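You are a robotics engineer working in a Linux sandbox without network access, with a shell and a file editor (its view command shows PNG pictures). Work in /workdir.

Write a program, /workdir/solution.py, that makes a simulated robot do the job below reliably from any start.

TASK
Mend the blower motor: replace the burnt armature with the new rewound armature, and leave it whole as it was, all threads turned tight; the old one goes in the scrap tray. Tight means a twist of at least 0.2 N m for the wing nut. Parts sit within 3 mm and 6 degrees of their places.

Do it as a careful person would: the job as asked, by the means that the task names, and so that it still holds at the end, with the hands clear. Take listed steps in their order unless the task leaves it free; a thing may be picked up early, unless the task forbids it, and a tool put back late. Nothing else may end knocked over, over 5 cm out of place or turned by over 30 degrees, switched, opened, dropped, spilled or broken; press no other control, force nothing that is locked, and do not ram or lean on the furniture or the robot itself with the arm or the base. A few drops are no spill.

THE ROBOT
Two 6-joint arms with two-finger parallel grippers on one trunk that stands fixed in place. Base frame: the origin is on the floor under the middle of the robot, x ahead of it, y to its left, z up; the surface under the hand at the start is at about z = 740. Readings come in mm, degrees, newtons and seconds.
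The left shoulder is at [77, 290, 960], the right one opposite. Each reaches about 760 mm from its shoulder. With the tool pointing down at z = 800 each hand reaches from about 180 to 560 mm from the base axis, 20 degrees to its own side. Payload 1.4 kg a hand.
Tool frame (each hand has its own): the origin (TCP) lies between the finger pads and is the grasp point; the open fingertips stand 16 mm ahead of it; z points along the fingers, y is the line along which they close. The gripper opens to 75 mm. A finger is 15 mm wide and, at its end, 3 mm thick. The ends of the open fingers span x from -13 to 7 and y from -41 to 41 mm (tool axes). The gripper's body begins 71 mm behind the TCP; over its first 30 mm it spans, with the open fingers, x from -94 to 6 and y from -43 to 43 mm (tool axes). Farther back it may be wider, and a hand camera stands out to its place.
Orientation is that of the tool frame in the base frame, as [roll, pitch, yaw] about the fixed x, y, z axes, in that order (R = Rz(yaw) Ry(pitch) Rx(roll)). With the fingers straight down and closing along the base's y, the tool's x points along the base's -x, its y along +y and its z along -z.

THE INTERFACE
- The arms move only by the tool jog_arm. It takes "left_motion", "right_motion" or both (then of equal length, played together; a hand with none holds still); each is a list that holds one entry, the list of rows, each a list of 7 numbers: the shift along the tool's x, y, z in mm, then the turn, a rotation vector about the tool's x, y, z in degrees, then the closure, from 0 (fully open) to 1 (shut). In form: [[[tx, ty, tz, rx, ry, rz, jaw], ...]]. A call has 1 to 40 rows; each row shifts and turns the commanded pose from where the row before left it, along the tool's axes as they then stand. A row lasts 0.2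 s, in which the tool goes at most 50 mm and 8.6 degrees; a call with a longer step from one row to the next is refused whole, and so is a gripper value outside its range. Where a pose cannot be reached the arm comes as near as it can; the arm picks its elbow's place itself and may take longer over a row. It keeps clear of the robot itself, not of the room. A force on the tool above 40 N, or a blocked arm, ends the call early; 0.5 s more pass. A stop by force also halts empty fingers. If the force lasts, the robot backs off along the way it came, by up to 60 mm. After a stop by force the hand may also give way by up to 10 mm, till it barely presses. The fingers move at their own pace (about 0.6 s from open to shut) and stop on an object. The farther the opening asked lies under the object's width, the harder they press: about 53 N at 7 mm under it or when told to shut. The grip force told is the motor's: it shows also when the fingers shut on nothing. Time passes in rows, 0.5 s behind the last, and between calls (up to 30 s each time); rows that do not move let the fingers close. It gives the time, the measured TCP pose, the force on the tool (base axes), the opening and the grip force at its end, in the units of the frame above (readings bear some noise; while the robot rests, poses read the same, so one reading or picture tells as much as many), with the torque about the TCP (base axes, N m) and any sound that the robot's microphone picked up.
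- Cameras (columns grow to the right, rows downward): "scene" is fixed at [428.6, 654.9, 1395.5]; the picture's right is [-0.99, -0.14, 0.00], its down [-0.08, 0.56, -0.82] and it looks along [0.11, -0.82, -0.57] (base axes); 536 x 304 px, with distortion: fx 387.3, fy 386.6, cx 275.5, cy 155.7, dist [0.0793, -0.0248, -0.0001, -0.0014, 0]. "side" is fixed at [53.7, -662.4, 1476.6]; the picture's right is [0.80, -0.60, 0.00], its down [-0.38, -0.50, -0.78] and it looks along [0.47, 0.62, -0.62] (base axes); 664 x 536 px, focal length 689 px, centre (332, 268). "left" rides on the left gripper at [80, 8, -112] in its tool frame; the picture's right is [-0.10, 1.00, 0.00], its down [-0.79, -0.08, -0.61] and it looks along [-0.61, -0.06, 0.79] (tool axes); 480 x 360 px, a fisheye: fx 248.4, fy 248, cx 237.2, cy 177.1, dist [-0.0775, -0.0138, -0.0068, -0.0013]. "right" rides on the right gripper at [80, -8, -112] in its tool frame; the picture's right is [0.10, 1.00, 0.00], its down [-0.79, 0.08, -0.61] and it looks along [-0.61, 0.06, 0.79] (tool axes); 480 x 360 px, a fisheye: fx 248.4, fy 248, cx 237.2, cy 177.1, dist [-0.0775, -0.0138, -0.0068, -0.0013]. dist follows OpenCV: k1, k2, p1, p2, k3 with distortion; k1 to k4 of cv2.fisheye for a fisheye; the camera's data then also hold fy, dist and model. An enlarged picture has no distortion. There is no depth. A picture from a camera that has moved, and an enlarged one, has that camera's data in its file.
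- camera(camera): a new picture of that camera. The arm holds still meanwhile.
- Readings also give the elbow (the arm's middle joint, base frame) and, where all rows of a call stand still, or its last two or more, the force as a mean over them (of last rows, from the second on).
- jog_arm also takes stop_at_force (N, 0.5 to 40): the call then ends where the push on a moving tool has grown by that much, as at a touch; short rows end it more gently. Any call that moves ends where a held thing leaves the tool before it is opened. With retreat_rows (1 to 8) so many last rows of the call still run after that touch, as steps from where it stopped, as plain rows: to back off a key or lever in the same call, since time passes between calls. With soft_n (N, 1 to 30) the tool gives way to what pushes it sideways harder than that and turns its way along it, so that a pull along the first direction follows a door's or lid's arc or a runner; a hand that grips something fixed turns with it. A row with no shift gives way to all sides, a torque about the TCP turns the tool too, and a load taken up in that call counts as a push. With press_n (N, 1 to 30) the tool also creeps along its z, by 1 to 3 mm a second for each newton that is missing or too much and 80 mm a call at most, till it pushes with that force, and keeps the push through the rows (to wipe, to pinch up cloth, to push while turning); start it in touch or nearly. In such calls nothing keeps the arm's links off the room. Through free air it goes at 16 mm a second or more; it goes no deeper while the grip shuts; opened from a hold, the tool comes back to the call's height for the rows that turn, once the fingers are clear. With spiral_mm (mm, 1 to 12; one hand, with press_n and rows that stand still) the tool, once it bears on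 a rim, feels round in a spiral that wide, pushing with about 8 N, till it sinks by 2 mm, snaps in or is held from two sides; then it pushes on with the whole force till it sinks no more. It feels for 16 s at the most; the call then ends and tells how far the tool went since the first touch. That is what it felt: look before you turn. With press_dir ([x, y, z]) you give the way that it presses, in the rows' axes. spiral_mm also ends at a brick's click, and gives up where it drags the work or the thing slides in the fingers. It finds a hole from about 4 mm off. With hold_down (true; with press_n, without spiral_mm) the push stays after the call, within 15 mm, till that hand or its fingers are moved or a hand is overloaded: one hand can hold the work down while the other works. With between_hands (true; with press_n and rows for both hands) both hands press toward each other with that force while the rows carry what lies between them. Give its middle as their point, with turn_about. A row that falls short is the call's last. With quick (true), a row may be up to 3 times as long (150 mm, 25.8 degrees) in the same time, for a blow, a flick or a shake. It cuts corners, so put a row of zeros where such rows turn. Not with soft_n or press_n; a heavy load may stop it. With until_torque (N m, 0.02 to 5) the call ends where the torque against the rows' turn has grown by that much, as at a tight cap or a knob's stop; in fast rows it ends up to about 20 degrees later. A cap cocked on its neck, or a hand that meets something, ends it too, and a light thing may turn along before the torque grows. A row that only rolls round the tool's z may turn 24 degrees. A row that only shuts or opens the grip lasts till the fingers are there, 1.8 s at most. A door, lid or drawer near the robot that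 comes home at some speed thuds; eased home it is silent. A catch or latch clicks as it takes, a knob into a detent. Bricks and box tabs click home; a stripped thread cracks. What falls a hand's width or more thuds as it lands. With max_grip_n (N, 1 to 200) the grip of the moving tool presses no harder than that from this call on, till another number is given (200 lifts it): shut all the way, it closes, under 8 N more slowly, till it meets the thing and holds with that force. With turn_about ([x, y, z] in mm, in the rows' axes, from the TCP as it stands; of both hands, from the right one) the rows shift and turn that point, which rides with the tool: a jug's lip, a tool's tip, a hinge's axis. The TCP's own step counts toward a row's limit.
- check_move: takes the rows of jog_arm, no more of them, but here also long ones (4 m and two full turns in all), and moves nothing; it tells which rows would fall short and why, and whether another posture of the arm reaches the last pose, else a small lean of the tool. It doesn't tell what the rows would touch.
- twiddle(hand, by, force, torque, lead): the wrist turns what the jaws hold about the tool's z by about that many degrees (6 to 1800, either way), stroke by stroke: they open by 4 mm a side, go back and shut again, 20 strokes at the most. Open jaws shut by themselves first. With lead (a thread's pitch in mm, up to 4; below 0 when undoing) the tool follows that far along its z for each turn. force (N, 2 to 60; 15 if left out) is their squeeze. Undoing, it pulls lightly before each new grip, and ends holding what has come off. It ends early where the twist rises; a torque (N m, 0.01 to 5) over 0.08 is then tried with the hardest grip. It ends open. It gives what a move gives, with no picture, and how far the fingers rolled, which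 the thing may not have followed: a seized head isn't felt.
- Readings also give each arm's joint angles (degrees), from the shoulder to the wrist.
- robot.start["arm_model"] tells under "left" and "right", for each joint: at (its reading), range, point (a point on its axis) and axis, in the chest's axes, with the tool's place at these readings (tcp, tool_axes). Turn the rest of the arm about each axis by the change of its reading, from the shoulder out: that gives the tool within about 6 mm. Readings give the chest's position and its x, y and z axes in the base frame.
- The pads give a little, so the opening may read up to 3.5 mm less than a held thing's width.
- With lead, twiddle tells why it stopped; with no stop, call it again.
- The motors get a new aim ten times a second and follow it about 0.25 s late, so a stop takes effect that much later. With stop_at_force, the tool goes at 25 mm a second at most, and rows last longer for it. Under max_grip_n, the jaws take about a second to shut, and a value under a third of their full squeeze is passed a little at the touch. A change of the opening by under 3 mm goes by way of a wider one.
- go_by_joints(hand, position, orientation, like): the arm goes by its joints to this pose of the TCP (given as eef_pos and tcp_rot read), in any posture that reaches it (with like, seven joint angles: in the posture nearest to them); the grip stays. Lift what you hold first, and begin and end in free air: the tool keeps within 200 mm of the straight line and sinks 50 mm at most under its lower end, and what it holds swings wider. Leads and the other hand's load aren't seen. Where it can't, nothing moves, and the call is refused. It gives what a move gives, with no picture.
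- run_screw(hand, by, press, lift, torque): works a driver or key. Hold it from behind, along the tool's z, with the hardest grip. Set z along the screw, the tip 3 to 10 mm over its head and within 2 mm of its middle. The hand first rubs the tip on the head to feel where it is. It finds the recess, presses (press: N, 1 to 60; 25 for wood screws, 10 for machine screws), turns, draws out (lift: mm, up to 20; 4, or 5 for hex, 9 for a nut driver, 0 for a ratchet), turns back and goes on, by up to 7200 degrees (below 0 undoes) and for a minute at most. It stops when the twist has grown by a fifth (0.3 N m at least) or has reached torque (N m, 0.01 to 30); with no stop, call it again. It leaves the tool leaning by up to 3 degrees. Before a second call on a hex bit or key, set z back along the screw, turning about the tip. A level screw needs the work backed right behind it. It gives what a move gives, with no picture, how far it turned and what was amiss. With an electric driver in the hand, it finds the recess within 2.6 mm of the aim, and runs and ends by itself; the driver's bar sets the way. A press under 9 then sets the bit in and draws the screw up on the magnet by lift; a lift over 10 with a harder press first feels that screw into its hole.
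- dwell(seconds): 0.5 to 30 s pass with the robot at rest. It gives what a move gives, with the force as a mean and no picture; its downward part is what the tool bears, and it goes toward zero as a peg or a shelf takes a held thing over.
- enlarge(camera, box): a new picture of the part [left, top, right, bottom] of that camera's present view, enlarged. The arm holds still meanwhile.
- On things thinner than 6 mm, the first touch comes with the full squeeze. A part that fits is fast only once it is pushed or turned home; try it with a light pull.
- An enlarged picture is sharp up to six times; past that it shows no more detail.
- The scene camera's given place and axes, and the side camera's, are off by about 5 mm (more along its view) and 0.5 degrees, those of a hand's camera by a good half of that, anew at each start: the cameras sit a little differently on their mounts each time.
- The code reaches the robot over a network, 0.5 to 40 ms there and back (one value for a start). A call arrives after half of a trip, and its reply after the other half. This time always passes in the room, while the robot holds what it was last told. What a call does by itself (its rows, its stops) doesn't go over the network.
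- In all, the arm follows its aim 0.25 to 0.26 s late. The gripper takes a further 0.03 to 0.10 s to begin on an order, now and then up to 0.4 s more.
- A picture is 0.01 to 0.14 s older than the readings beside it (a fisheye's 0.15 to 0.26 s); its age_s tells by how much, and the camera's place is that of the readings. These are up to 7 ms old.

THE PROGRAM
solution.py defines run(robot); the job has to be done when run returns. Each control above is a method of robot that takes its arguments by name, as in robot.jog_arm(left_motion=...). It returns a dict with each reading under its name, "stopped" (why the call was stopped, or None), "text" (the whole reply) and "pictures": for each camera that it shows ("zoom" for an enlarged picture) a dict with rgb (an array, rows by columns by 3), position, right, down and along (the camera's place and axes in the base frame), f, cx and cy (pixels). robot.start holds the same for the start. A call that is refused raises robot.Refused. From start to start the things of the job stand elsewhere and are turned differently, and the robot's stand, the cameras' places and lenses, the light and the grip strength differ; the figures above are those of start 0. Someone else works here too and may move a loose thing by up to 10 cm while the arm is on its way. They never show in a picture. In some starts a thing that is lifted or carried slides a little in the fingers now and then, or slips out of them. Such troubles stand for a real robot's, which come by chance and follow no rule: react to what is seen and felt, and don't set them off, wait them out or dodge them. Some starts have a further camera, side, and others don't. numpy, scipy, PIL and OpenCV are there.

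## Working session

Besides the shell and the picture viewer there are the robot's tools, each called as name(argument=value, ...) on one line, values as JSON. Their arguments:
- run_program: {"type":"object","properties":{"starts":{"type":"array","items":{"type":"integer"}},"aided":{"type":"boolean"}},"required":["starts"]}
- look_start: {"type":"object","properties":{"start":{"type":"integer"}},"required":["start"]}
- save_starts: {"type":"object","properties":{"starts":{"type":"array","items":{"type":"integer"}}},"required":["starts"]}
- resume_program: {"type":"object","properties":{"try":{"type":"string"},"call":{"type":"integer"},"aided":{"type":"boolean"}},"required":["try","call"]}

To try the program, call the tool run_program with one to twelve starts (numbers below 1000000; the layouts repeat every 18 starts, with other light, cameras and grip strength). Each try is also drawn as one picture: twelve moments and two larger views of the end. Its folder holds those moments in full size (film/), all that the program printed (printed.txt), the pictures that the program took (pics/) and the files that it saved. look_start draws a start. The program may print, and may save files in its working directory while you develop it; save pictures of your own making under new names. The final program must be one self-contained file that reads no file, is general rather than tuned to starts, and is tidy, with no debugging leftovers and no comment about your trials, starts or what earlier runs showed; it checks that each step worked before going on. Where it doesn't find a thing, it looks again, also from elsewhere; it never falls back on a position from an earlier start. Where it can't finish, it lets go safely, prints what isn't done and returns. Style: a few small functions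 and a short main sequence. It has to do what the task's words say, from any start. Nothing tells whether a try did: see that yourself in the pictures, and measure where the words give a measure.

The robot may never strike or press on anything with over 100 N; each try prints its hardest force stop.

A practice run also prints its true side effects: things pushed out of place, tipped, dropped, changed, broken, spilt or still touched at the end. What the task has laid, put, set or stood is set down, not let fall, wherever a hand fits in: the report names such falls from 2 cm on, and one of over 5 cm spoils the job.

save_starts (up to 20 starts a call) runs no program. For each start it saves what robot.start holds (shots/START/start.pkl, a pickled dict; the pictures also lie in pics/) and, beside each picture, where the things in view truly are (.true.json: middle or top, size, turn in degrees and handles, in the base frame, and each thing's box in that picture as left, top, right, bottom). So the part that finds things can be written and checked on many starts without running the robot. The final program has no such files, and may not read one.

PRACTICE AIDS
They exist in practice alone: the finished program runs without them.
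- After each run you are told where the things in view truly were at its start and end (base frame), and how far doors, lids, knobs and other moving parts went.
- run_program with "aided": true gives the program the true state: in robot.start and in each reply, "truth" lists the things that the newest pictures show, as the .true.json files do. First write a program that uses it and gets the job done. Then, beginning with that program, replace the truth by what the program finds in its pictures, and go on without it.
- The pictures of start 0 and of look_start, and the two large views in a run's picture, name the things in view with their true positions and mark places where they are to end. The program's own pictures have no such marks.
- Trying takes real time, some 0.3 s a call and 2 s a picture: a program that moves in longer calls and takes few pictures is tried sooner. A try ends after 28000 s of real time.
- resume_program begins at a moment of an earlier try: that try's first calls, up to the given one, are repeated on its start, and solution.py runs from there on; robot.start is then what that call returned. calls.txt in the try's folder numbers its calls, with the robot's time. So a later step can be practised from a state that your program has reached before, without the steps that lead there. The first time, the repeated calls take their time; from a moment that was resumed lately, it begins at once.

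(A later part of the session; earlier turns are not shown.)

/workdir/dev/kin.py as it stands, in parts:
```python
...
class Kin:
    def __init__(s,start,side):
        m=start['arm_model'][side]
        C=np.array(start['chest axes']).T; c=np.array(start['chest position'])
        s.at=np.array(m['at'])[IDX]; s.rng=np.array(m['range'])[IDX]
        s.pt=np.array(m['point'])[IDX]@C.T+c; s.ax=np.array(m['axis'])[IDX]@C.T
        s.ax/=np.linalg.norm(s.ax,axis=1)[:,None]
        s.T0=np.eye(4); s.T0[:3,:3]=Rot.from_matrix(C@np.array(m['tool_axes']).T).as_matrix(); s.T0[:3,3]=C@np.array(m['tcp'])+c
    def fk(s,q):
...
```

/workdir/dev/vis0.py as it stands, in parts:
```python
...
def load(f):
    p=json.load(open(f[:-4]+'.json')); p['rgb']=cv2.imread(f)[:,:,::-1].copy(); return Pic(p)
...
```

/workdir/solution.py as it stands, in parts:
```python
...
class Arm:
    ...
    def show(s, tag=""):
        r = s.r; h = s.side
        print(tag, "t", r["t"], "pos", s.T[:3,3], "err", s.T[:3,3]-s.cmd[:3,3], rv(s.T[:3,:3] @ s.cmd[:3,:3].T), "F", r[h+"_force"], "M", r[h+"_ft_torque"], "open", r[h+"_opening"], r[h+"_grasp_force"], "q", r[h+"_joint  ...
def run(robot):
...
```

View /workdir/my/b.png

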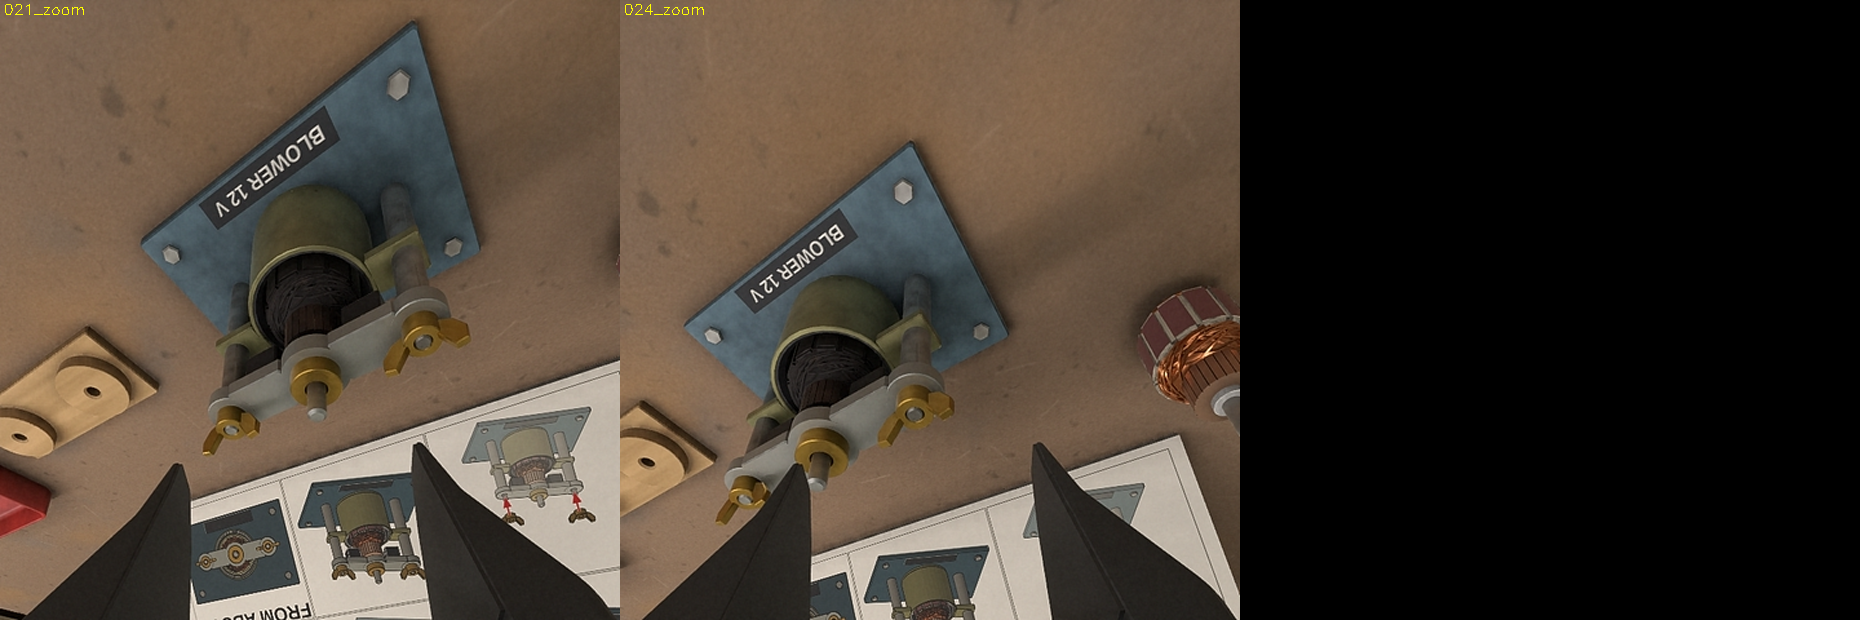

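View /workdir/my/a.png

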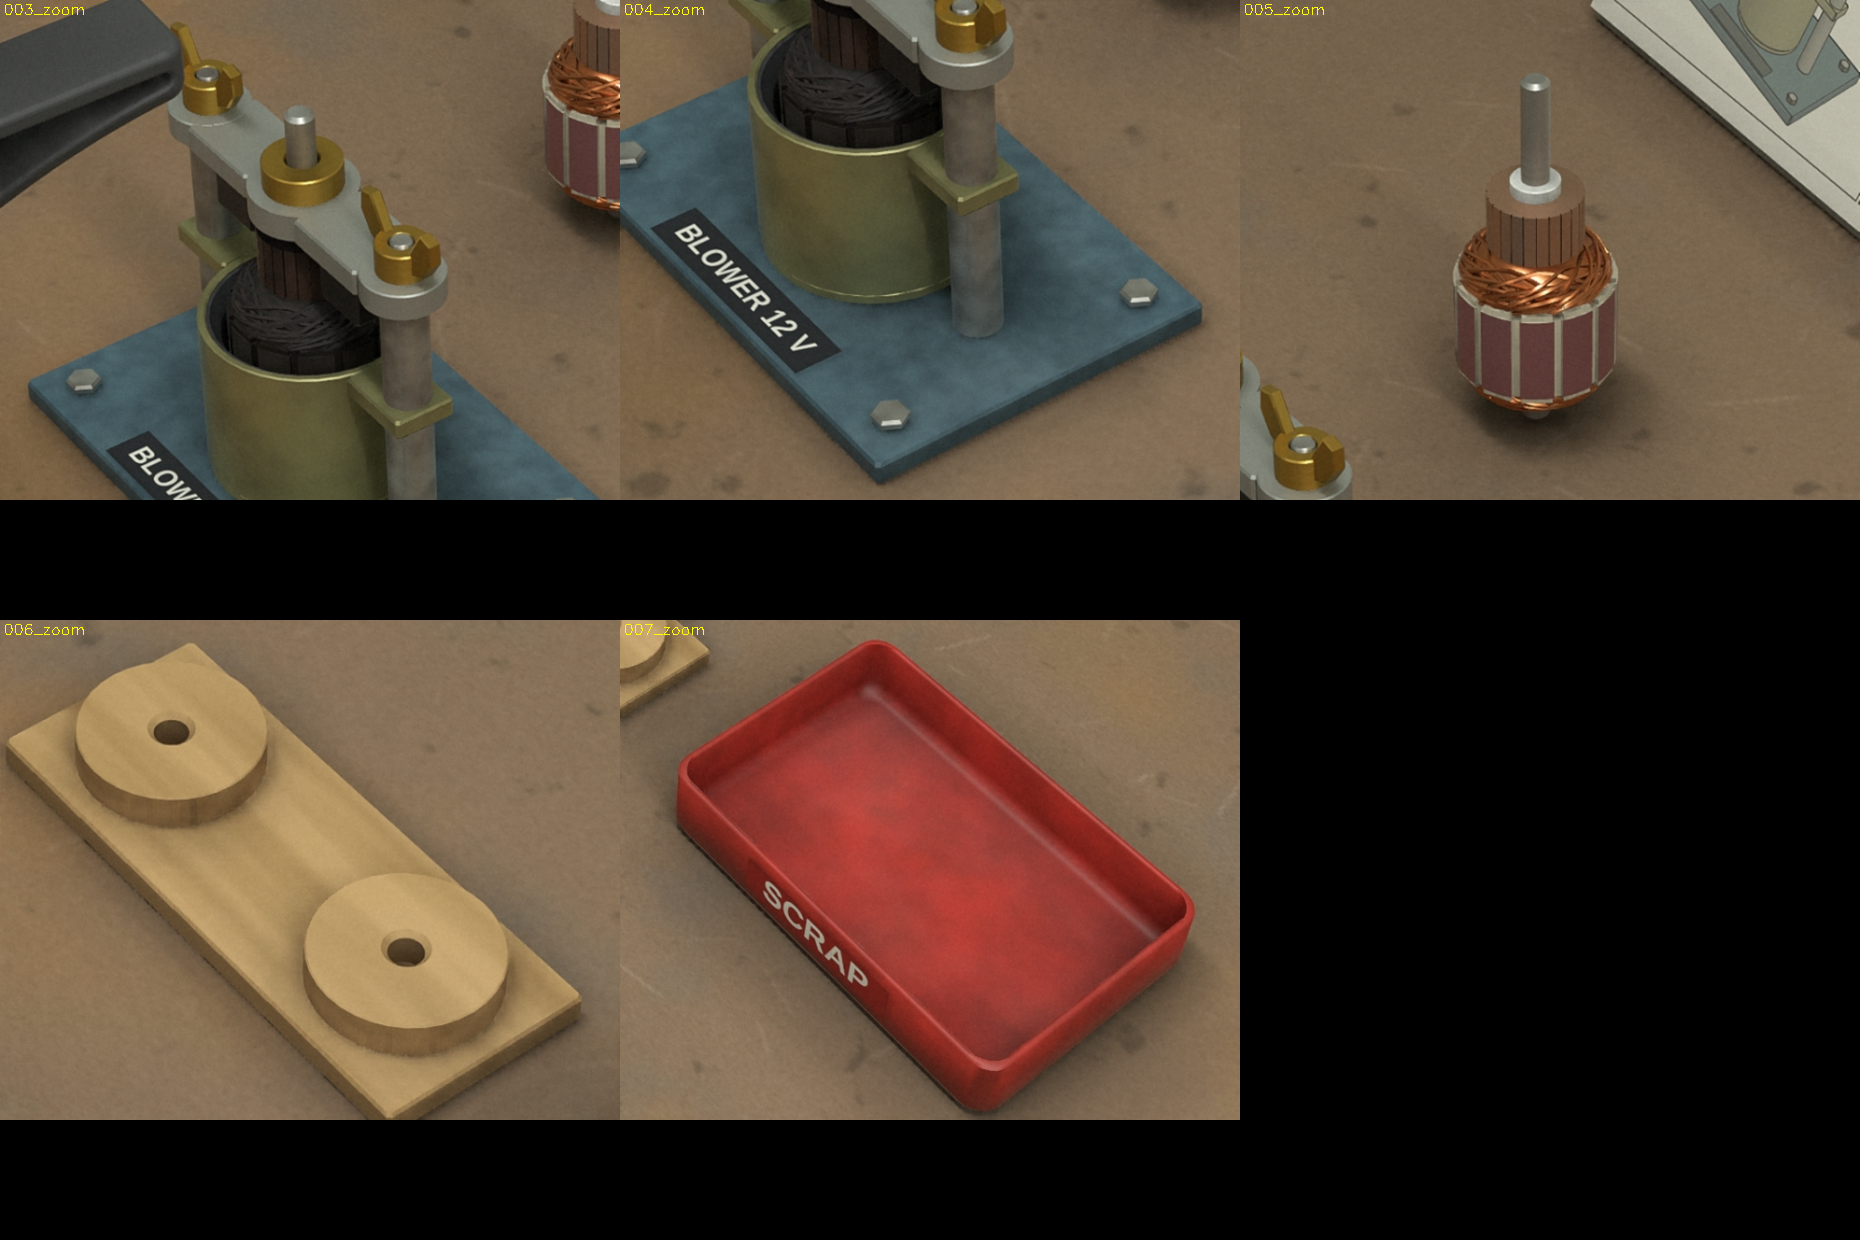

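```bash
cd /workdir; for f in runs/004_start0/pics/012_left.json runs/004_start0/pics/013_zoom.json runs/004_start0/pics/014_zoom.json runs/004_start0/pics/015_zoom.json runs/004_start0/pics/003_zoom.json; do cat $f | tr -d '\n '; echo; done; grep -n "enlarge\|camera" runs/004_start0/solution.py | head -20; PYTHONPATH=dev python3 dev/err5.py | tail -32; cat dev/fric.py; PYTHONPATH=dev python3 dev/fric.py | head -60
```

```text
{"position":[320.6,77.6,826.7],"right":[0.0509,0.996,0.0737],"down":[-0.1371,-0.0662,0.9884],"along":[0.9892,-0.0604,0.1333],"f":248.4,"cx":237.2,"cy":177.1,"fy":248.0,"dist":[-0.0775,-0.0138,-0.0068,-0.0013],"model":"fisheye","age_s":0.216}
{"position":[320.6,77.6,826.7],"right":[0.0509,0.996,0.0737],"down":[-0.1371,-0.0662,0.9884],"along":[0.9892,-0.0604,0.1333],"f":352.6,"cx":231.3,"cy":401.2,"age_s":0.202}
{"position":[320.6,77.6,826.7],"right":[0.0509,0.996,0.0737],"down":[-0.1371,-0.0662,0.9884],"along":[0.9892,-0.0604,0.1333],"f":1319.3,"cx":518.0,"cy":518.0,"age_s":0.222}
{"position":[320.6,77.6,826.7],"right":[0.0509,0.996,0.0737],"down":[-0.1371,-0.0662,0.9884],"along":[0.9892,-0.0604,0.1332],"f":1198.2,"cx":170.5,"cy":514.5,"age_s":0.209}
{"position":[53.7,-662.4,1476.6],"right":[0.7977,-0.603,0.0],"down":[-0.3767,-0.4983,-0.7809],"along":[0.4709,0.623,-0.6246],"f":4342.9,"cx":691.4,"cy":334.2,"age_s":0.025}
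41:        r = robot.camera(camera=cam) if box is None else robot.enlarge(camera=cam, box=box)
from kin import *
np.set_printoptions(precision=2,suppress=True,linewidth=170)
for s in (3,13):
    st,log,moves=pickle.load(open(f'runs/008_start{s}/log.pkl','rb')); k=Kin(st,'left')
    E=[]
    for l in log[6:]:
        q=k.ik(l['T'],np.array(l['q'])[IDX])[0]; qc=k.ik(l['cmd'],q)[0]
        if s==3: print(q,qc-q,q-np.array(l['q'])[IDX])
    print()
    for c,T,q,F in moves[:28 if s==3 else 0]:
        q=k.ik(T,np.array(q)[IDX])[0]; qc=k.ik(c,q)[0]; print(q[:4],(qc-q)[:4])
    E=np.array([k.ik(l['cmd'],np.array(l['q'])[IDX])[0]-k.ik(l['T'],np.array(l['q'])[IDX])[0] for l in log[6:]]); print(E.min(0),E.max(0))
[ 19.79  13.04 105.56  36.7   90.48   1.27] [-0.22  0.99 -0.93 -0.36 -0.06 -0.35] [-0.01  0.04 -0.04  0.   -0.02 -0.03]
[12.36 24.66 93.92 46.37 88.65 -5.73] [-0.13  0.64 -0.48 -0.04 -0.29 -0.39] [-0.04  0.06 -0.08  0.07 -0.05 -0.03]
[ 12.26  29.4   86.53  65.3   75.24 -96.34] [-0.11  0.53 -0.6   0.55 -0.15 -0.29] [-0.04 -0.    0.03 -0.1   0.04 -0.04]
[ 12.26  27.64  90.49  53.44  77.98 -50.77] [-0.09 -0.91  0.49 -0.66  0.35  0.36] [ 0.06  0.04 -0.01  0.04 -0.02 -0.07]
[ 12.43  28.35  88.1   61.43 104.86  83.31] [-0.11  0.59 -0.67  0.52  0.05  0.23] [ 0.03 -0.05  0.   -0.07 -0.04  0.11]
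[12.35 26.79 91.82 50.07 99.45 37.87] [-0.06 -0.68  0.21 -0.03 -0.14 -0.1 ] [-0.05 -0.01  0.02 -0.03 -0.05 -0.03]
[12.27 26.09 93.18 46.5  88.56 -6.03] [-0.04 -0.78  0.26 -0.16 -0.2  -0.08] [-0.03 -0.01 -0.02 -0.    0.06 -0.03]
[24.41 28.26 89.04 44.94 91.28  5.25] [ 0.17  0.67 -0.69 -0.13  0.57  0.48] [ 0.01  0.06 -0.06  0.04 -0.02 -0.05]
[ 23.3   34.19  78.83  63.48  72.63 -79.7 ] [-0.13  0.61 -0.46  0.24 -0.37 -0.21] [ 0.   -0.01  0.03 -0.02  0.03  0.  ]
[24.24 29.71 88.05 45.18 91.3   5.21] [ 0.34 -0.78  0.29 -0.37  0.56  0.52] [ 0.04  0.11 -0.15  0.08 -0.   -0.09]
[ 25.57  36.34  75.44  68.75 107.89  91.76] [ 0.17  0.1   0.23 -0.17  0.09  0.52] [-0.03  0.14 -0.16  0.05 -0.01 -0.04]
[18.67 25.89 94.01 42.69 90.25  0.17] [-0.11 -0.63 -0.18  0.21 -0.25 -0.17] [-0.03  0.09 -0.09 -0.01  0.05  0.07]
[18.65 17.8  94.61 42.78 90.16  0.14] [-0.09 -0.84  0.45  0.2  -0.17 -0.14] [-0.05  0.1  -0.09  0.08 -0.04  0.04]
[ 18.63  19.08 103.13  32.48  90.16   0.13] [-0.07  0.46  0.19 -0.34 -0.16 -0.13] [-0.07  0.08 -0.07 -0.02 -0.04 -0.07]

[ 18.6   19.08 103.11  32.51] [-0.04  0.32 -0.08  0.06]
[ 18.56  19.04 103.18  32.57] [-0.    0.22 -0.45  0.43]
[ 18.56  19.1  103.1   32.9 ] [-0.    0.03 -0.66  0.53]
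[ 18.62  19.12 102.66  33.41] [-0.06 -0.13 -0.52  0.44]
[ 18.61  19.06 102.48  33.86] [-0.05 -0.19 -0.64  0.43]
[ 18.56  19.08 102.46  33.84] [ 0.   -0.09 -0.32  0.01]
[ 18.64  19.04 102.53  33.73] [-0.08  0.08 -0.09 -0.3 ]
[ 18.7   19.09 102.52  33.49] [-0.14  0.17  0.22 -0.49]
[ 18.61  19.05 102.66  33.08] [-0.05  0.34  0.37 -0.51]
[ 18.69  19.08 102.96  32.75] [-0.13  0.46  0.35 -0.61]
[ 18.61  19.22 103.16  32.22] [-0.05  0.46  0.44 -0.5 ]
[ 18.61  19.38 103.27  31.94] [-0.05  0.44  0.61 -0.65]
[ 18.61  19.36 103.3   31.93] [-0.05  0.32  0.3  -0.22]
[ 18.62  19.34 103.31  31.95] [-0.06  0.2   0.01  0.19]
[ 18.56  19.53 103.06  32.1 ] [-0.1   0.39 -0.28  0.19]
[ 18.58  19.92 102.58  32.29] [-0.21  0.4  -0.34  0.14]
[ 18.52  20.25 102.07  32.27] [-0.24  0.45 -0.37  0.32]
[ 18.45  20.87 101.38  32.44] [-0.27  0.22 -0.22  0.3 ]
[ 18.29  20.98 101.03  32.68] [-0.2   0.51 -0.43  0.22]
[ 18.32  20.98 101.04  32.67] [-0.14  0.12  0.11  0.07]
[ 18.36  20.96 101.32  32.61] [-0.09 -0.25  0.37 -0.02]
[ 18.35  20.89 101.98  32.61] [ 0.02 -0.58  0.26 -0.18]
[ 18.48  20.8  102.33  32.66] [-0.01 -0.87  0.45 -0.37]
[ 18.51  20.26 102.98  32.55] [ 0.05 -0.73  0.34 -0.41]
[ 18.5   19.92 103.55  32.52] [ 0.16 -0.77  0.29 -0.52]
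[ 18.56  19.5  104.01  32.39] [ 0.2  -0.74  0.37 -0.53]
[ 18.57  19.51 104.01  32.37] [ 0.09 -0.37 -0.17 -0.37]
[ 18.5   19.55 103.74  32.4 ] [ 0.06 -0.01 -0.43 -0.26]
[-0.22 -0.91 -0.93 -0.66 -0.37 -0.39] [0.34 0.99 0.49 0.55 0.57 0.52]

[-0.26 -1.02 -1.18 -0.69 -0.46 -0.35] [0.18 0.77 0.86 0.22 0.24 0.53]Traceback (most recent call last):
  File "/workdir/dev/err5.py", line 1, in <module>
    from vis0 import *
  File "/workdir/dev/vis0.py", line 1, in <module>
    import numpy as np, cv2, json
ModuleNotFoundError: No module named 'cv2'
```

View /workdir/runs/008_start2/film.png

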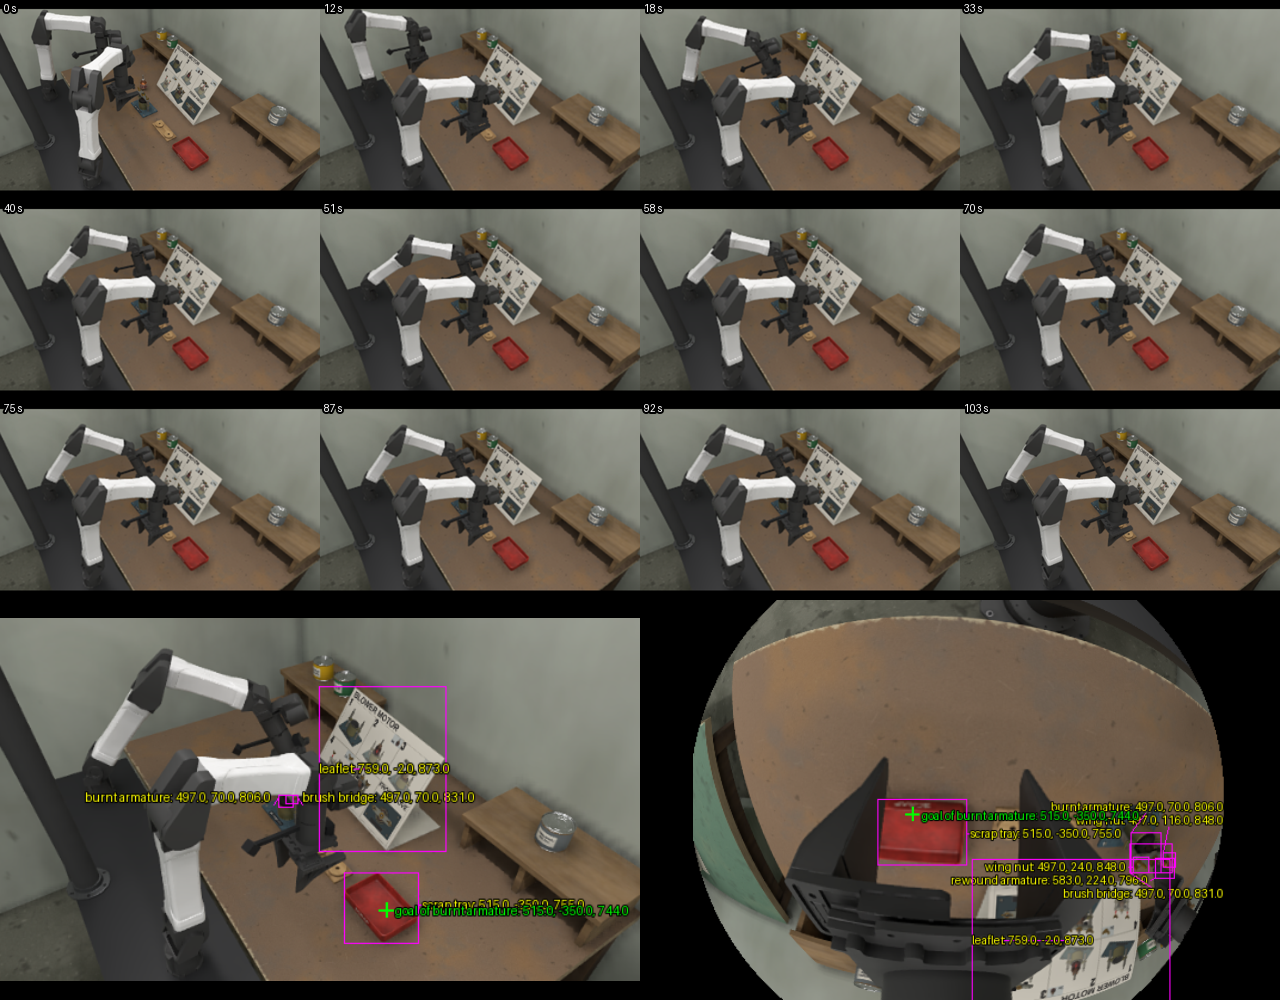

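```bash
cd /workdir; echo $PYTHONPATH; mkdir -p src; cat > src/a_frames.py <<'EOF'
import cv2
import numpy as np
from scipy.spatial import ConvexHull
from scipy.spatial.transform import Rotation

inv, norm = np.linalg.inv, np.linalg.norm
TABLE = 740.0


class Trouble(Exception):
    """A step did not work."""


# ---------------------------------------------------------------- poses (mm, degrees; all take stacks)

def frame(shift=(0, 0, 0), turn=(0, 0, 0)):
    """The pose with this position and rotation vector."""
    shift, turn = np.broadcast_arrays(np.array(shift, float), np.array(turn, float))
    T = np.zeros(shift.shape[:-1] + (4, 4))
    rotation = Rotation.from_rotvec(np.radians(turn).reshape(-1, 3))
    T[..., :3, :3] = rotation.as_matrix().reshape(shift.shape + (3,))
    T[..., :3, 3], T[..., 3, 3] = shift, 1
    return T


def spin(angle):
    return frame(turn=np.multiply.outer(angle, (0, 0, 1)))


def up(height):
    return frame(np.multiply.outer(height, (0, 0, 1)))


def apply(T, points):
    return points @ T[..., :3, :3].swapaxes(-1, -2) + T[..., None, :3, 3]


def gap(A, B):
    """The shift and turn, in base axes, that lead from pose A to pose B."""
    shift = B[..., :3, 3] - A[..., :3, 3]
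    R = (B[..., :3, :3] @ A[..., :3, :3].swapaxes(-1, -2)).reshape(-1, 3, 3)
    return np.concatenate([shift, np.degrees(Rotation.from_matrix(R).as_rotvec()).reshape(shift.shape)], -1)


def moved(T, step):
    """Pose T after a shift and a turn about its own origin, both in base axes."""
    out = frame(turn=step[..., 3:]) @ T
    out[..., :3, 3] = T[..., :3, 3] + step[..., :3]
    return out


def pointing(point, yaw, lean):
    """A tool pose with the fingers down, their tips swung towards the direction yaw by lean."""
    return frame(point) @ spin(yaw) @ frame(turn=np.multiply.outer(180 - np.asarray(lean), (0, 1, 0)))
EOF
cat > src/d_arm.py <<'EOF'


# ---------------------------------------------------------------- the arms

class Arm:
    """One arm. Joint angles q are those of the readings; true(q) tells where the tool then really is."""
    JOINTS = [0, 1, 3, 4, 5, 6]
    # Spread of the reading errors: pose in base axes, pose in tool axes, joint offsets, sag per N m.
    DOUBT = np.r_[5, 5, 5, 2, 2, 2, 2, 2, 2, 1, 1, 1, [2] * 6, 0, .2, .2, .5, .5, .5]

    def __init__(self, robot, side):
        self.robot, self.side = robot, side
        start = robot.start
        model = start["arm_model"][side]
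        chest = frame(start["chest position"])
        chest[:3, :3] = np.transpose(start["chest axes"])
        self.zero, self.range, points, axes = (np.array(model[k])[self.JOINTS] for k in ("at", "range", "point", "axis"))
        self.points, self.axes = apply(chest, points), axes @ chest[:3, :3].T / norm(axes, axis=1)[:, None]
        self.tool = chest @ frame(model["tcp"], Rotation.from_matrix(np.transpose(model["tool_axes"])).as_rotvec(degrees=True))
        self.errors, self.cov = np.zeros(len(self.DOUBT)), np.diag(self.DOUBT ** 2)
        self.friction = np.array([[-.17, -.8, -.6, -.45, -.3, -.35], [.17, .55, .4, .45, .3, .35]])
        self.read(start)
        self.command, self.goal, self.lead = self.chain(self.q)[0], self.q, np.zeros(6)
        self.jaw = min(self.opening, 75)

    def chain(self, q):
        """Tool pose, Jacobian and weight torques of the faultless arm."""
        turns = frame(turn=(q - self.zero)[..., None] * self.axes)
        turns[..., :3, 3] = self.points - (turns[..., :3, :3] @ self.points[..., None])[..., 0]
        for j in range(1, 6):
            turns[..., j, :, :] = turns[..., j - 1, :, :] @ turns[..., j, :, :]
        T = turns[..., 5, :, :] @ self.tool
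        points = (turns[..., :3, :3] @ self.points[..., None])[..., 0] + turns[..., :3, 3]
        axes = (turns[..., :3, :3] @ self.axes[..., None])[..., 0]
        J = np.concatenate([np.radians(np.cross(axes, T[..., None, :3, 3] - points)), axes], -1).swapaxes(-1, -2)
        masses = ((points[..., 2:3, :], 2), (points[..., 3:4, :], 3), (apply(T, np.array([[-45, 0, -140.]])), 6))
        torque = sum((np.cross(at - points, (0, 0, -.01)) * axes).sum(-1) * (np.arange(6) < n) for at, n in masses)
        return T, J, torque

    def true(self, q):
        e = self.errors
        bent = q + e[12:18] + e[18:24] * self.chain(q)[2]
        return moved(self.chain(bent)[0] @ frame(e[6:9], e[9:12]), e[:6])

    @property
    def pose(self):
        return self.true(self.q)

    def solve(self, T, q=None, rounds=6):
        """Joint angles that bring the tool truly to T, and whether they do."""
        q = np.broadcast_to(self.q if q is None else q, T.shape[:-2] + (6,))
        weight = np.array([1, 1, 1, 4, 4, 4])
        for _ in range(rounds):
            J = self.chain(q)[1] * weight[:, None]
            miss = gap(self.true(q), T) * weight
            step = np.linalg.solve(J.swapaxes(-1, -2) @ J + .01 * np.eye(6), J.swapaxes(-1, -2) @ miss[..., None])[..., 0]
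            step /= np.maximum(1, abs(step).max(-1, keepdims=True) / 30)
            q = np.clip(q + step, *self.limits)
        return q, norm(gap(self.true(q), T) * weight, axis=-1) < .5

    @property
    def limits(self):
        return np.maximum(self.range[:, 0] + 2, [-180, -180, 28, -180, -180, -180]), self.range[:, 1] - 2

    def read(self, reply):
        self.reply = reply
        value = lambda name: reply[f"{self.side}_{name}"]
        self.opening = value("opening")
        T = frame(value("eef_pos"), Rotation.from_euler("xyz", value("tcp_rot"), degrees=True).as_rotvec(degrees=True))
        q = np.array(value("joint angles"))[self.JOINTS]
        near, J, _ = self.chain(q)
        self.q = q + np.linalg.solve(J.T @ J + np.eye(6), J.T @ gap(near, T))

    def send(self, commands, jaw=None, **options):
        """Play one row for each set of commanded joint angles."""
        self.jaw = self.jaw if jaw is None else jaw
        poses = np.concatenate([self.command[None], self.chain(np.array(commands))[0]])
        rows = np.c_[gap(np.eye(4), inv(poses[:-1]) @ poses[1:]), np.full(len(commands), 1 - self.jaw / 75)]
        for i in range(0, len(rows), 40):
            self.read(self.robot.jog_arm(**{self.side + "_motion": [rows[i:i + 40].tolist()]}, **options))
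        self.command = poses[-1]

    def jump(self, q):
        T = self.chain(q)[0]
        self.read(self.robot.go_by_joints(hand=self.side, position=T[:3, 3].tolist(), like=np.insert(q, 2, 0).tolist(),
                                          orientation=Rotation.from_matrix(T[:3, :3]).as_euler("xyz", degrees=True).tolist()))
        self.command, self.goal, self.lead = T, q, np.zeros(6)
EOF
cat > dev/x1.py <<'EOF'

import pickle
np.set_printoptions(precision=2, suppress=True, linewidth=170)
def run(robot):
    A=Arm(robot,"left"); log=[]
    q0,ok=A.solve(pointing((440,60,900),-30,20),rounds=20); print(q0,ok)
    A.jump(A.solve(pointing((380,150,980),-30,25),rounds=20)[0]); A.jump(q0)
    def do(tag,cmds):
        A.send(cmds); log.append((tag,np.array(cmds),A.q.copy(),A.reply["left_force"],A.reply["left_eef_pos"]))
    e=np.eye(6)
    for j in range(6):
        do(("zero",j),[q0,q0])
        for k in range(1,14): do(("ramp",j),[q0+e[j]*0.1*k])
        do(("wait",j),[q0+e[j]*1.3]*5)
        for back,n in ((2.2,1),(2.2,1),(2.2,3),(2.2,3),(1.7,1),(1.7,1)):
            do(("re",j,back,n),[q0+e[j]*(1.3-back)]*2+[q0+e[j]*(1.3-back+back*(i+1)/n) for i in range(n)]+[q0+e[j]*1.3])
        for d in (0.05,0.1,0.15,0.2,0.25,0.3):
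            do(("redelta",j,d),[q0+e[j]*(1.3-2.2)]*2+[q0+e[j]*(1.3+d)]*2)
        for p in (0.1,0.2,0.3,0.4,0.5,0.6,0.6,0.6):
            do(("pulse",j,p),[q0+e[j]*(1.6+p),q0+e[j]*1.3,q0+e[j]*1.3])
    pickle.dump((q0,log),open("log.pkl","wb"))
EOF
cat src/a_frames.py src/d_arm.py dev/x1.py > solution.py; python3 -c "
import pickle,time
exec(open('solution.py').read())
class R: start=pickle.load(open('shots/0/start.pkl','rb'))
A=Arm(R,'left'); print(A.q,A.pose)
t=time.time(); print(A.solve(pointing((440,60,900),-30,20),rounds=20),time.time()-t)
t=time.time(); q,ok=A.solve(pointing((497,24,860),np.arange(-180,180,1.),15),rounds=20); print(np.flatnonzero(ok)[[0,-1]]-180,time.time()-t)
"
```

```text
[28.96 12.33 83.64 84.09 89.64 28.76] [[  -1.      0.     -0.    300.6 ]
 [   0.      1.     -0.01  141.49]
 [   0.     -0.01   -1.   1012.01]
 [   0.      0.      0.      1.  ]]
(array([32.37, 32.1 , 81.42, 46.5 , 90.8 ,  2.2 ]), np.True_) 0.04673886299133301
[-105   40] 0.30535459518432617
```

run_program(starts=[0])

```text
start 0: the program ran to its end; ended at 228 s after 212 calls; force stops 0; side effects: none; picture: runs/009_start0/film.png
truly, at the start (base frame, mm): rewound armature middle [634.0, 115.0, 796.0], turned 174.0 degrees; brush bridge middle [497.0, 70.0, 831.0], turned -90.0 degrees; wing nut middle [497.0, 116.0, 848.0], turned -90.0 degrees; wing nut middle [497.0, 24.0, 848.0], turned -90.0 degrees; burnt armature middle [497.0, 70.0, 806.0], turned -90.0 degrees; scrap top [515.0, -350.0, 744.0], turned -90.0 degrees
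truly, at the end (base frame, mm): rewound armature middle [634.0, 115.0, 796.0], turned 174.0 degrees; brush bridge middle [497.0, 70.0, 831.0], turned -90.0 degrees; wing nut middle [497.0, 116.0, 848.0], turned -90.0 degrees; wing nut middle [497.0, 24.0, 848.0], turned -90.0 degrees; burnt armature middle [497.0, 70.0, 806.0], turned -90.0 degrees; scrap top [515.0, -350.0, 744.0], turned -90.0 degrees; leaflet middle [850.0, 54.0, 873.0], turned -95.0 degrees; scrap tray middle [515.0, -350.0, 755.0], turned -90.0 degrees
[32.37 32.1  81.42 46.5  90.8   2.2 ] True
```

```bash
cd /workdir; python3 -c "
import pickle,numpy as np,itertools
np.set_printoptions(precision=2, suppress=True, linewidth=170)
q0,log=pickle.load(open('runs/009_start0/log.pkl','rb'))
for (k,j),g in itertools.groupby(log,key=lambda l:l[0][:2]):
    print(k,j,np.array([l[2][j]-q0[j] for l in g]))
"
```

```text
zero 0 [-0.01]
ramp 0 [0.04 0.07 0.07 0.23 0.27 0.3  0.46 0.52 0.61 0.84 0.84 0.91 1.08]
wait 0 [1.08]
re 0 [1.04 1.04 1.01 1.14 1.17 0.84]
redelta 0 [1.14 1.01 1.37 1.2  1.2  1.29]
pulse 0 [1.2  1.29 1.31 1.31 1.35 1.42 1.43 1.41]
zero 1 [-0.33]
ramp 1 [-0.29 -0.19 -0.19 -0.2  -0.2  -0.2  -0.04 -0.03 -0.04 -0.04  0.07  0.55  0.72]
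wait 1 [0.73]
re 1 [0.18 0.5  0.63 0.67 0.73 0.73]
redelta 1 [0.47 0.87 0.94 0.84 0.55 0.43]
pulse 1 [0.73 0.75 0.83 0.93 1.15 1.24 1.4  1.4 ]
zero 2 [0.44]
ramp 2 [0.42 0.43 0.55 0.66 0.69 0.69 0.73 0.67 0.67 0.7  0.75 1.07 1.33]
wait 2 [1.34]
re 2 [0.78 1.34 0.7  0.78 1.22 1.64]
redelta 2 [0.71 1.54 0.82 1.51 1.34 1.45]
pulse 2 [1.48 1.46 1.57 1.62 1.52 1.38 1.46 1.84]
zero 3 [-0.11]
ramp 3 [-0.12 -0.15 -0.15  0.28  0.45  0.45  0.46  0.46  0.65  0.62  0.66  1.09  1.08]
wait 3 [1.07]
re 3 [1.06 0.83 0.71 0.8  1.06 1.01]
redelta 3 [1.17 1.18 0.97 1.58 1.09 1.38]
pulse 3 [1.43 1.43 1.07 1.32 1.39 1.52 1.58 1.7 ]
zero 4 [0.11]
ramp 4 [0.06 0.11 0.26 0.26 0.26 0.3  0.31 0.32 0.3  0.71 1.01 1.1  1.12]
wait 4 [1.12]
re 4 [1.22 1.01 1.2  0.59 0.82 1.16]
redelta 4 [1.06 0.96 0.92 1.2  1.21 1.16]
pulse 4 [1.22 1.19 1.2  1.4  1.58 1.68 1.64 1.67]
zero 5 [0.37]
ramp 5 [0.35 0.35 0.37 0.37 0.81 0.8  0.79 0.79 0.79 1.19 1.18 1.19 1.19]
wait 5 [1.19]
re 5 [1.41 1.48 1.38 1.28 1.45 1.63]
redelta 5 [1.61 1.48 1.58 1.62 1.53 1.68]
pulse 5 [1.71 1.7  1.9  1.9  1.81 1.95 1.9  1.88]
```

```bash
cd /workdir; cat > dev/x2.py <<'EOF'

import pickle
np.set_printoptions(precision=2, suppress=True, linewidth=170)
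def run(robot):
    A=Arm(robot,"left"); log=[]; rng=np.random.default_rng(0)
    q0,ok=A.solve(pointing((440,60,900),-30,20),rounds=20)
    A.jump(A.solve(pointing((380,150,980),-30,25),rounds=20)[0]); A.jump(q0)
    half=np.array([.17,.68,.5,.45,.3,.35])
    def do(tag,cmds):
        A.send(cmds); log.append((tag,np.array(cmds),A.q.copy(),A.reply["left_force"],gap(A.chain(q0)[0],A.chain(A.q)[0])))
    for sg in ([1,1,1,1,1,1],[1,1,-1,1,1,1]):
      for a0,a1,n,per in ((1,1,8,1),(1.5,1.5,8,1),(2,.5,10,1),(3,.5,12,1),(2,.7,24,1),(1.5,.5,12,2)):
        for rep in range(8):
            off=q0+rng.choice([-1,1],6)*half*3
            do((tuple(sg),a0,a1,n,per),[off,off,q0,q0]+[q0+half*sg*a*(-1)**(i//per) for i,a in enumerate(np.linspace(a0,a1,n))]+[q0])
    pickle.dump((q0,log),open("log.pkl","wb"))
EOF
cat src/a_frames.py src/d_arm.py dev/x2.py > solution.py
```

```text
(no output)
```

run_program(starts=[0])

```text
start 0: the program crashed; ended at 81 s after 27 calls; force stops 0; side effects: none; picture: runs/010_start0/film.png
truly, at the start (base frame, mm): rewound armature middle [634.0, 115.0, 796.0], turned 174.0 degrees; brush bridge middle [497.0, 70.0, 831.0], turned -90.0 degrees; wing nut middle [497.0, 116.0, 848.0], turned -90.0 degrees; wing nut middle [497.0, 24.0, 848.0], turned -90.0 degrees; burnt armature middle [497.0, 70.0, 806.0], turned -90.0 degrees; scrap top [515.0, -350.0, 744.0], turned -90.0 degrees
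truly, at the end (base frame, mm): rewound armature middle [634.0, 115.0, 796.0], turned 174.0 degrees; brush bridge middle [497.0, 70.0, 831.0], turned -90.0 degrees; wing nut middle [497.0, 116.0, 848.0], turned -90.0 degrees; wing nut middle [497.0, 24.0, 848.0], turned -90.0 degrees; burnt armature middle [497.0, 70.0, 806.0], turned -90.0 degrees; scrap top [515.0, -350.0, 744.0], turned -90.0 degrees; leaflet middle [850.0, 54.0, 873.0], turned -95.0 degrees; scrap tray middle [515.0, -350.0, 755.0], turned -90.0 degrees
Traceback (most recent call last):
  File "solution.py", line 156, in run
    do((tuple(sg),a0,a1,n,per),[off,off,q0,q0]+[q0+half*sg*a*(-1)**(i//per) for i,a in enumerate(np.linspace(a0,a1,n))]+[q0])
    ~~^^^^^^^^^^^^^^^^^^^^^^^^^^^^^^^^^^^^^^^^^^^^^^^^^^^^^^^^^^^^^^^^^^^^^^^^^^^^^^^^^^^^^^^^^^^^^^^^^^^^^^^^^^^^^^^^^^^^^^^
  File "solution.py", line 151, in do
    A.send(cmds); log.append((tag,np.array(cmds),A.q.copy(),A.reply["left_force"],gap(A.chain(q0)[0],A.chain(A.q)[0])))
    ~~~~~~^^^^^^
  File "solution.py", line 134, in send
    self.read(self.robot.jog_arm(**{self.side + "_motion": [rows[i:i + 40].tolist()]}, **options))
              ~~~~~~~~~~~~~~~~~~^^^^^^^^^^^^^^^^^^^^^^^^^^^^^^^^^^^^^^^^^^^^^^^^^^^^^^^^^^^^^^^^^
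Refused: row 6 steps farther than a row can; nothing moved
```

```bash
cd /workdir; python3 -c "
import pickle,numpy as np,itertools
np.set_printoptions(precision=2, suppress=True, linewidth=170)
q0,log=pickle.load(open('runs/010_start0/log.pkl','rb'))
for k,g in itertools.groupby(log,key=lambda l:l[0]):
    g=list(g); Q=np.array([l[2]-q0 for l in g]); E=np.array([l[4] for l in g])
    print(k,'\n   q',Q.mean(0),Q.std(0),'  tcp',E.mean(0)[:3],E.std(0)[:3])
"
```

```text
Traceback (most recent call last):
  File "<string>", line 4, in <module>
    q0,log=pickle.load(open('runs/010_start0/log.pkl','rb'))
                       ~~~~^^^^^^^^^^^^^^^^^^^^^^^^^^^^^^^^
FileNotFoundError: [Errno 2] No such file or directory: 'runs/010_start0/log.pkl'
```

```bash
cd /workdir; sed -i 's/(3,.5,12,1),(2,.7,24,1)/(2.4,.5,12,1),(2,.7,24,1)/' dev/x2.py; cat src/a_frames.py src/d_arm.py dev/x2.py > solution.py
```

```text
(no output)
```

run_program(starts=[0])

```text
start 0: the program ran to its end; ended at 386 s after 98 calls; force stops 0; side effects: none; picture: runs/011_start0/film.png
truly, at the start (base frame, mm): rewound armature middle [634.0, 115.0, 796.0], turned 174.0 degrees; brush bridge middle [497.0, 70.0, 831.0], turned -90.0 degrees; wing nut middle [497.0, 116.0, 848.0], turned -90.0 degrees; wing nut middle [497.0, 24.0, 848.0], turned -90.0 degrees; burnt armature middle [497.0, 70.0, 806.0], turned -90.0 degrees; scrap top [515.0, -350.0, 744.0], turned -90.0 degrees
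truly, at the end (base frame, mm): rewound armature middle [634.0, 115.0, 796.0], turned 174.0 degrees; brush bridge middle [497.0, 70.0, 831.0], turned -90.0 degrees; wing nut middle [497.0, 116.0, 848.0], turned -90.0 degrees; wing nut middle [497.0, 24.0, 848.0], turned -90.0 degrees; burnt armature middle [497.0, 70.0, 806.0], turned -90.0 degrees; scrap top [515.0, -350.0, 744.0], turned -90.0 degrees; leaflet middle [850.0, 54.0, 873.0], turned -95.0 degrees; scrap tray middle [515.0, -350.0, 755.0], turned -90.0 degrees
```

```bash
cd /workdir; python3 -c "
import pickle,numpy as np,itertools
np.set_printoptions(precision=2, suppress=True, linewidth=170)
q0,log=pickle.load(open('runs/011_start0/log.pkl','rb'))
for k,g in itertools.groupby(log,key=lambda l:l[0]):
    g=list(g); Q=np.array([l[2]-q0 for l in g]); E=np.array([l[4] for l in g])
    print(k,'\n   q',Q.mean(0),Q.std(0),'  tcp',E.mean(0)[:3],E.std(0)[:3])
"
```

```text
((1, 1, 1, 1, 1, 1), 1, 1, 8, 1) 
   q [-0.16  0.06 -0.28  0.35 -0.05 -0.21] [0.08 0.15 0.37 0.26 0.08 0.14]   tcp [0.53 1.16 0.72] [1.22 0.42 1.92]
((1, 1, 1, 1, 1, 1), 1.5, 1.5, 8, 1) 
   q [-0.33  0.21 -1.15  0.75 -0.15 -0.45] [0.06 0.14 0.5  0.23 0.09 0.14]   tcp [3.24 0.9  3.71] [1.22 1.08 1.5 ]
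((1, 1, 1, 1, 1, 1), 2, 0.5, 10, 1) 
   q [-0.28  0.49 -1.17  0.92 -0.07 -0.42] [0.07 0.16 0.22 0.17 0.04 0.08]   tcp [2.4  1.18 1.58] [0.67 0.47 0.82]
((1, 1, 1, 1, 1, 1), 2.4, 0.5, 12, 1) 
   q [-0.22  0.41 -1.2   0.98 -0.01 -0.44] [0.04 0.07 0.25 0.28 0.08 0.13]   tcp [2.2  0.98 2.31] [0.65 0.67 0.81]
((1, 1, 1, 1, 1, 1), 2, 0.7, 24, 1) 
   q [-0.24  0.4  -1.28  1.1   0.   -0.39] [0.03 0.2  0.12 0.14 0.06 0.07]   tcp [2.22 1.21 2.66] [0.54 0.63 1.49]
((1, 1, 1, 1, 1, 1), 1.5, 0.5, 12, 2) 
   q [-0.17  0.19 -1.15  1.1   0.17 -0.11] [0.1  0.13 0.17 0.15 0.08 0.14]   tcp [1.7  1.21 3.56] [0.83 0.62 1.15]
((1, 1, -1, 1, 1, 1), 1, 1, 8, 1) 
   q [-0.29  0.35 -1.28  1.14  0.1  -0.05] [0.06 0.24 0.11 0.16 0.06 0.04]   tcp [2.32 1.63 2.99] [0.92 0.4  1.8 ]
((1, 1, -1, 1, 1, 1), 1.5, 1.5, 8, 1) 
   q [-0.45  0.81 -1.45  0.96 -0.01 -0.29] [0.06 0.22 0.24 0.2  0.09 0.14]   tcp [3.89 1.92 0.58] [0.83 0.67 0.94]
((1, 1, -1, 1, 1, 1), 2, 0.5, 10, 1) 
   q [-0.42  1.07 -1.67  0.96 -0.03  0.01] [0.06 0.12 0.21 0.09 0.07 0.09]   tcp [ 4.33  1.12 -0.26] [0.77 0.57 0.84]
((1, 1, -1, 1, 1, 1), 2.4, 0.5, 12, 1) 
   q [-0.36  0.83 -1.46  1.01 -0.08  0.06] [0.05 0.1  0.13 0.11 0.08 0.15]   tcp [3.09 1.04 0.42] [0.63 0.28 0.7 ]
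((1, 1, -1, 1, 1, 1), 2, 0.7, 24, 1) 
   q [-0.37  0.73 -1.04  0.68 -0.09  0.02] [0.04 0.09 0.28 0.25 0.05 0.13]   tcp [ 2.73  1.46 -0.7 ] [0.43 0.43 1.31]
((1, 1, -1, 1, 1, 1), 1.5, 0.5, 12, 2) 
   q [-0.4   1.05 -0.89  0.38 -0.1   0.09] [0.05 0.15 0.2  0.21 0.05 0.06]   tcp [ 2.86  1.46 -3.72] [0.41 0.51 1.01]
```

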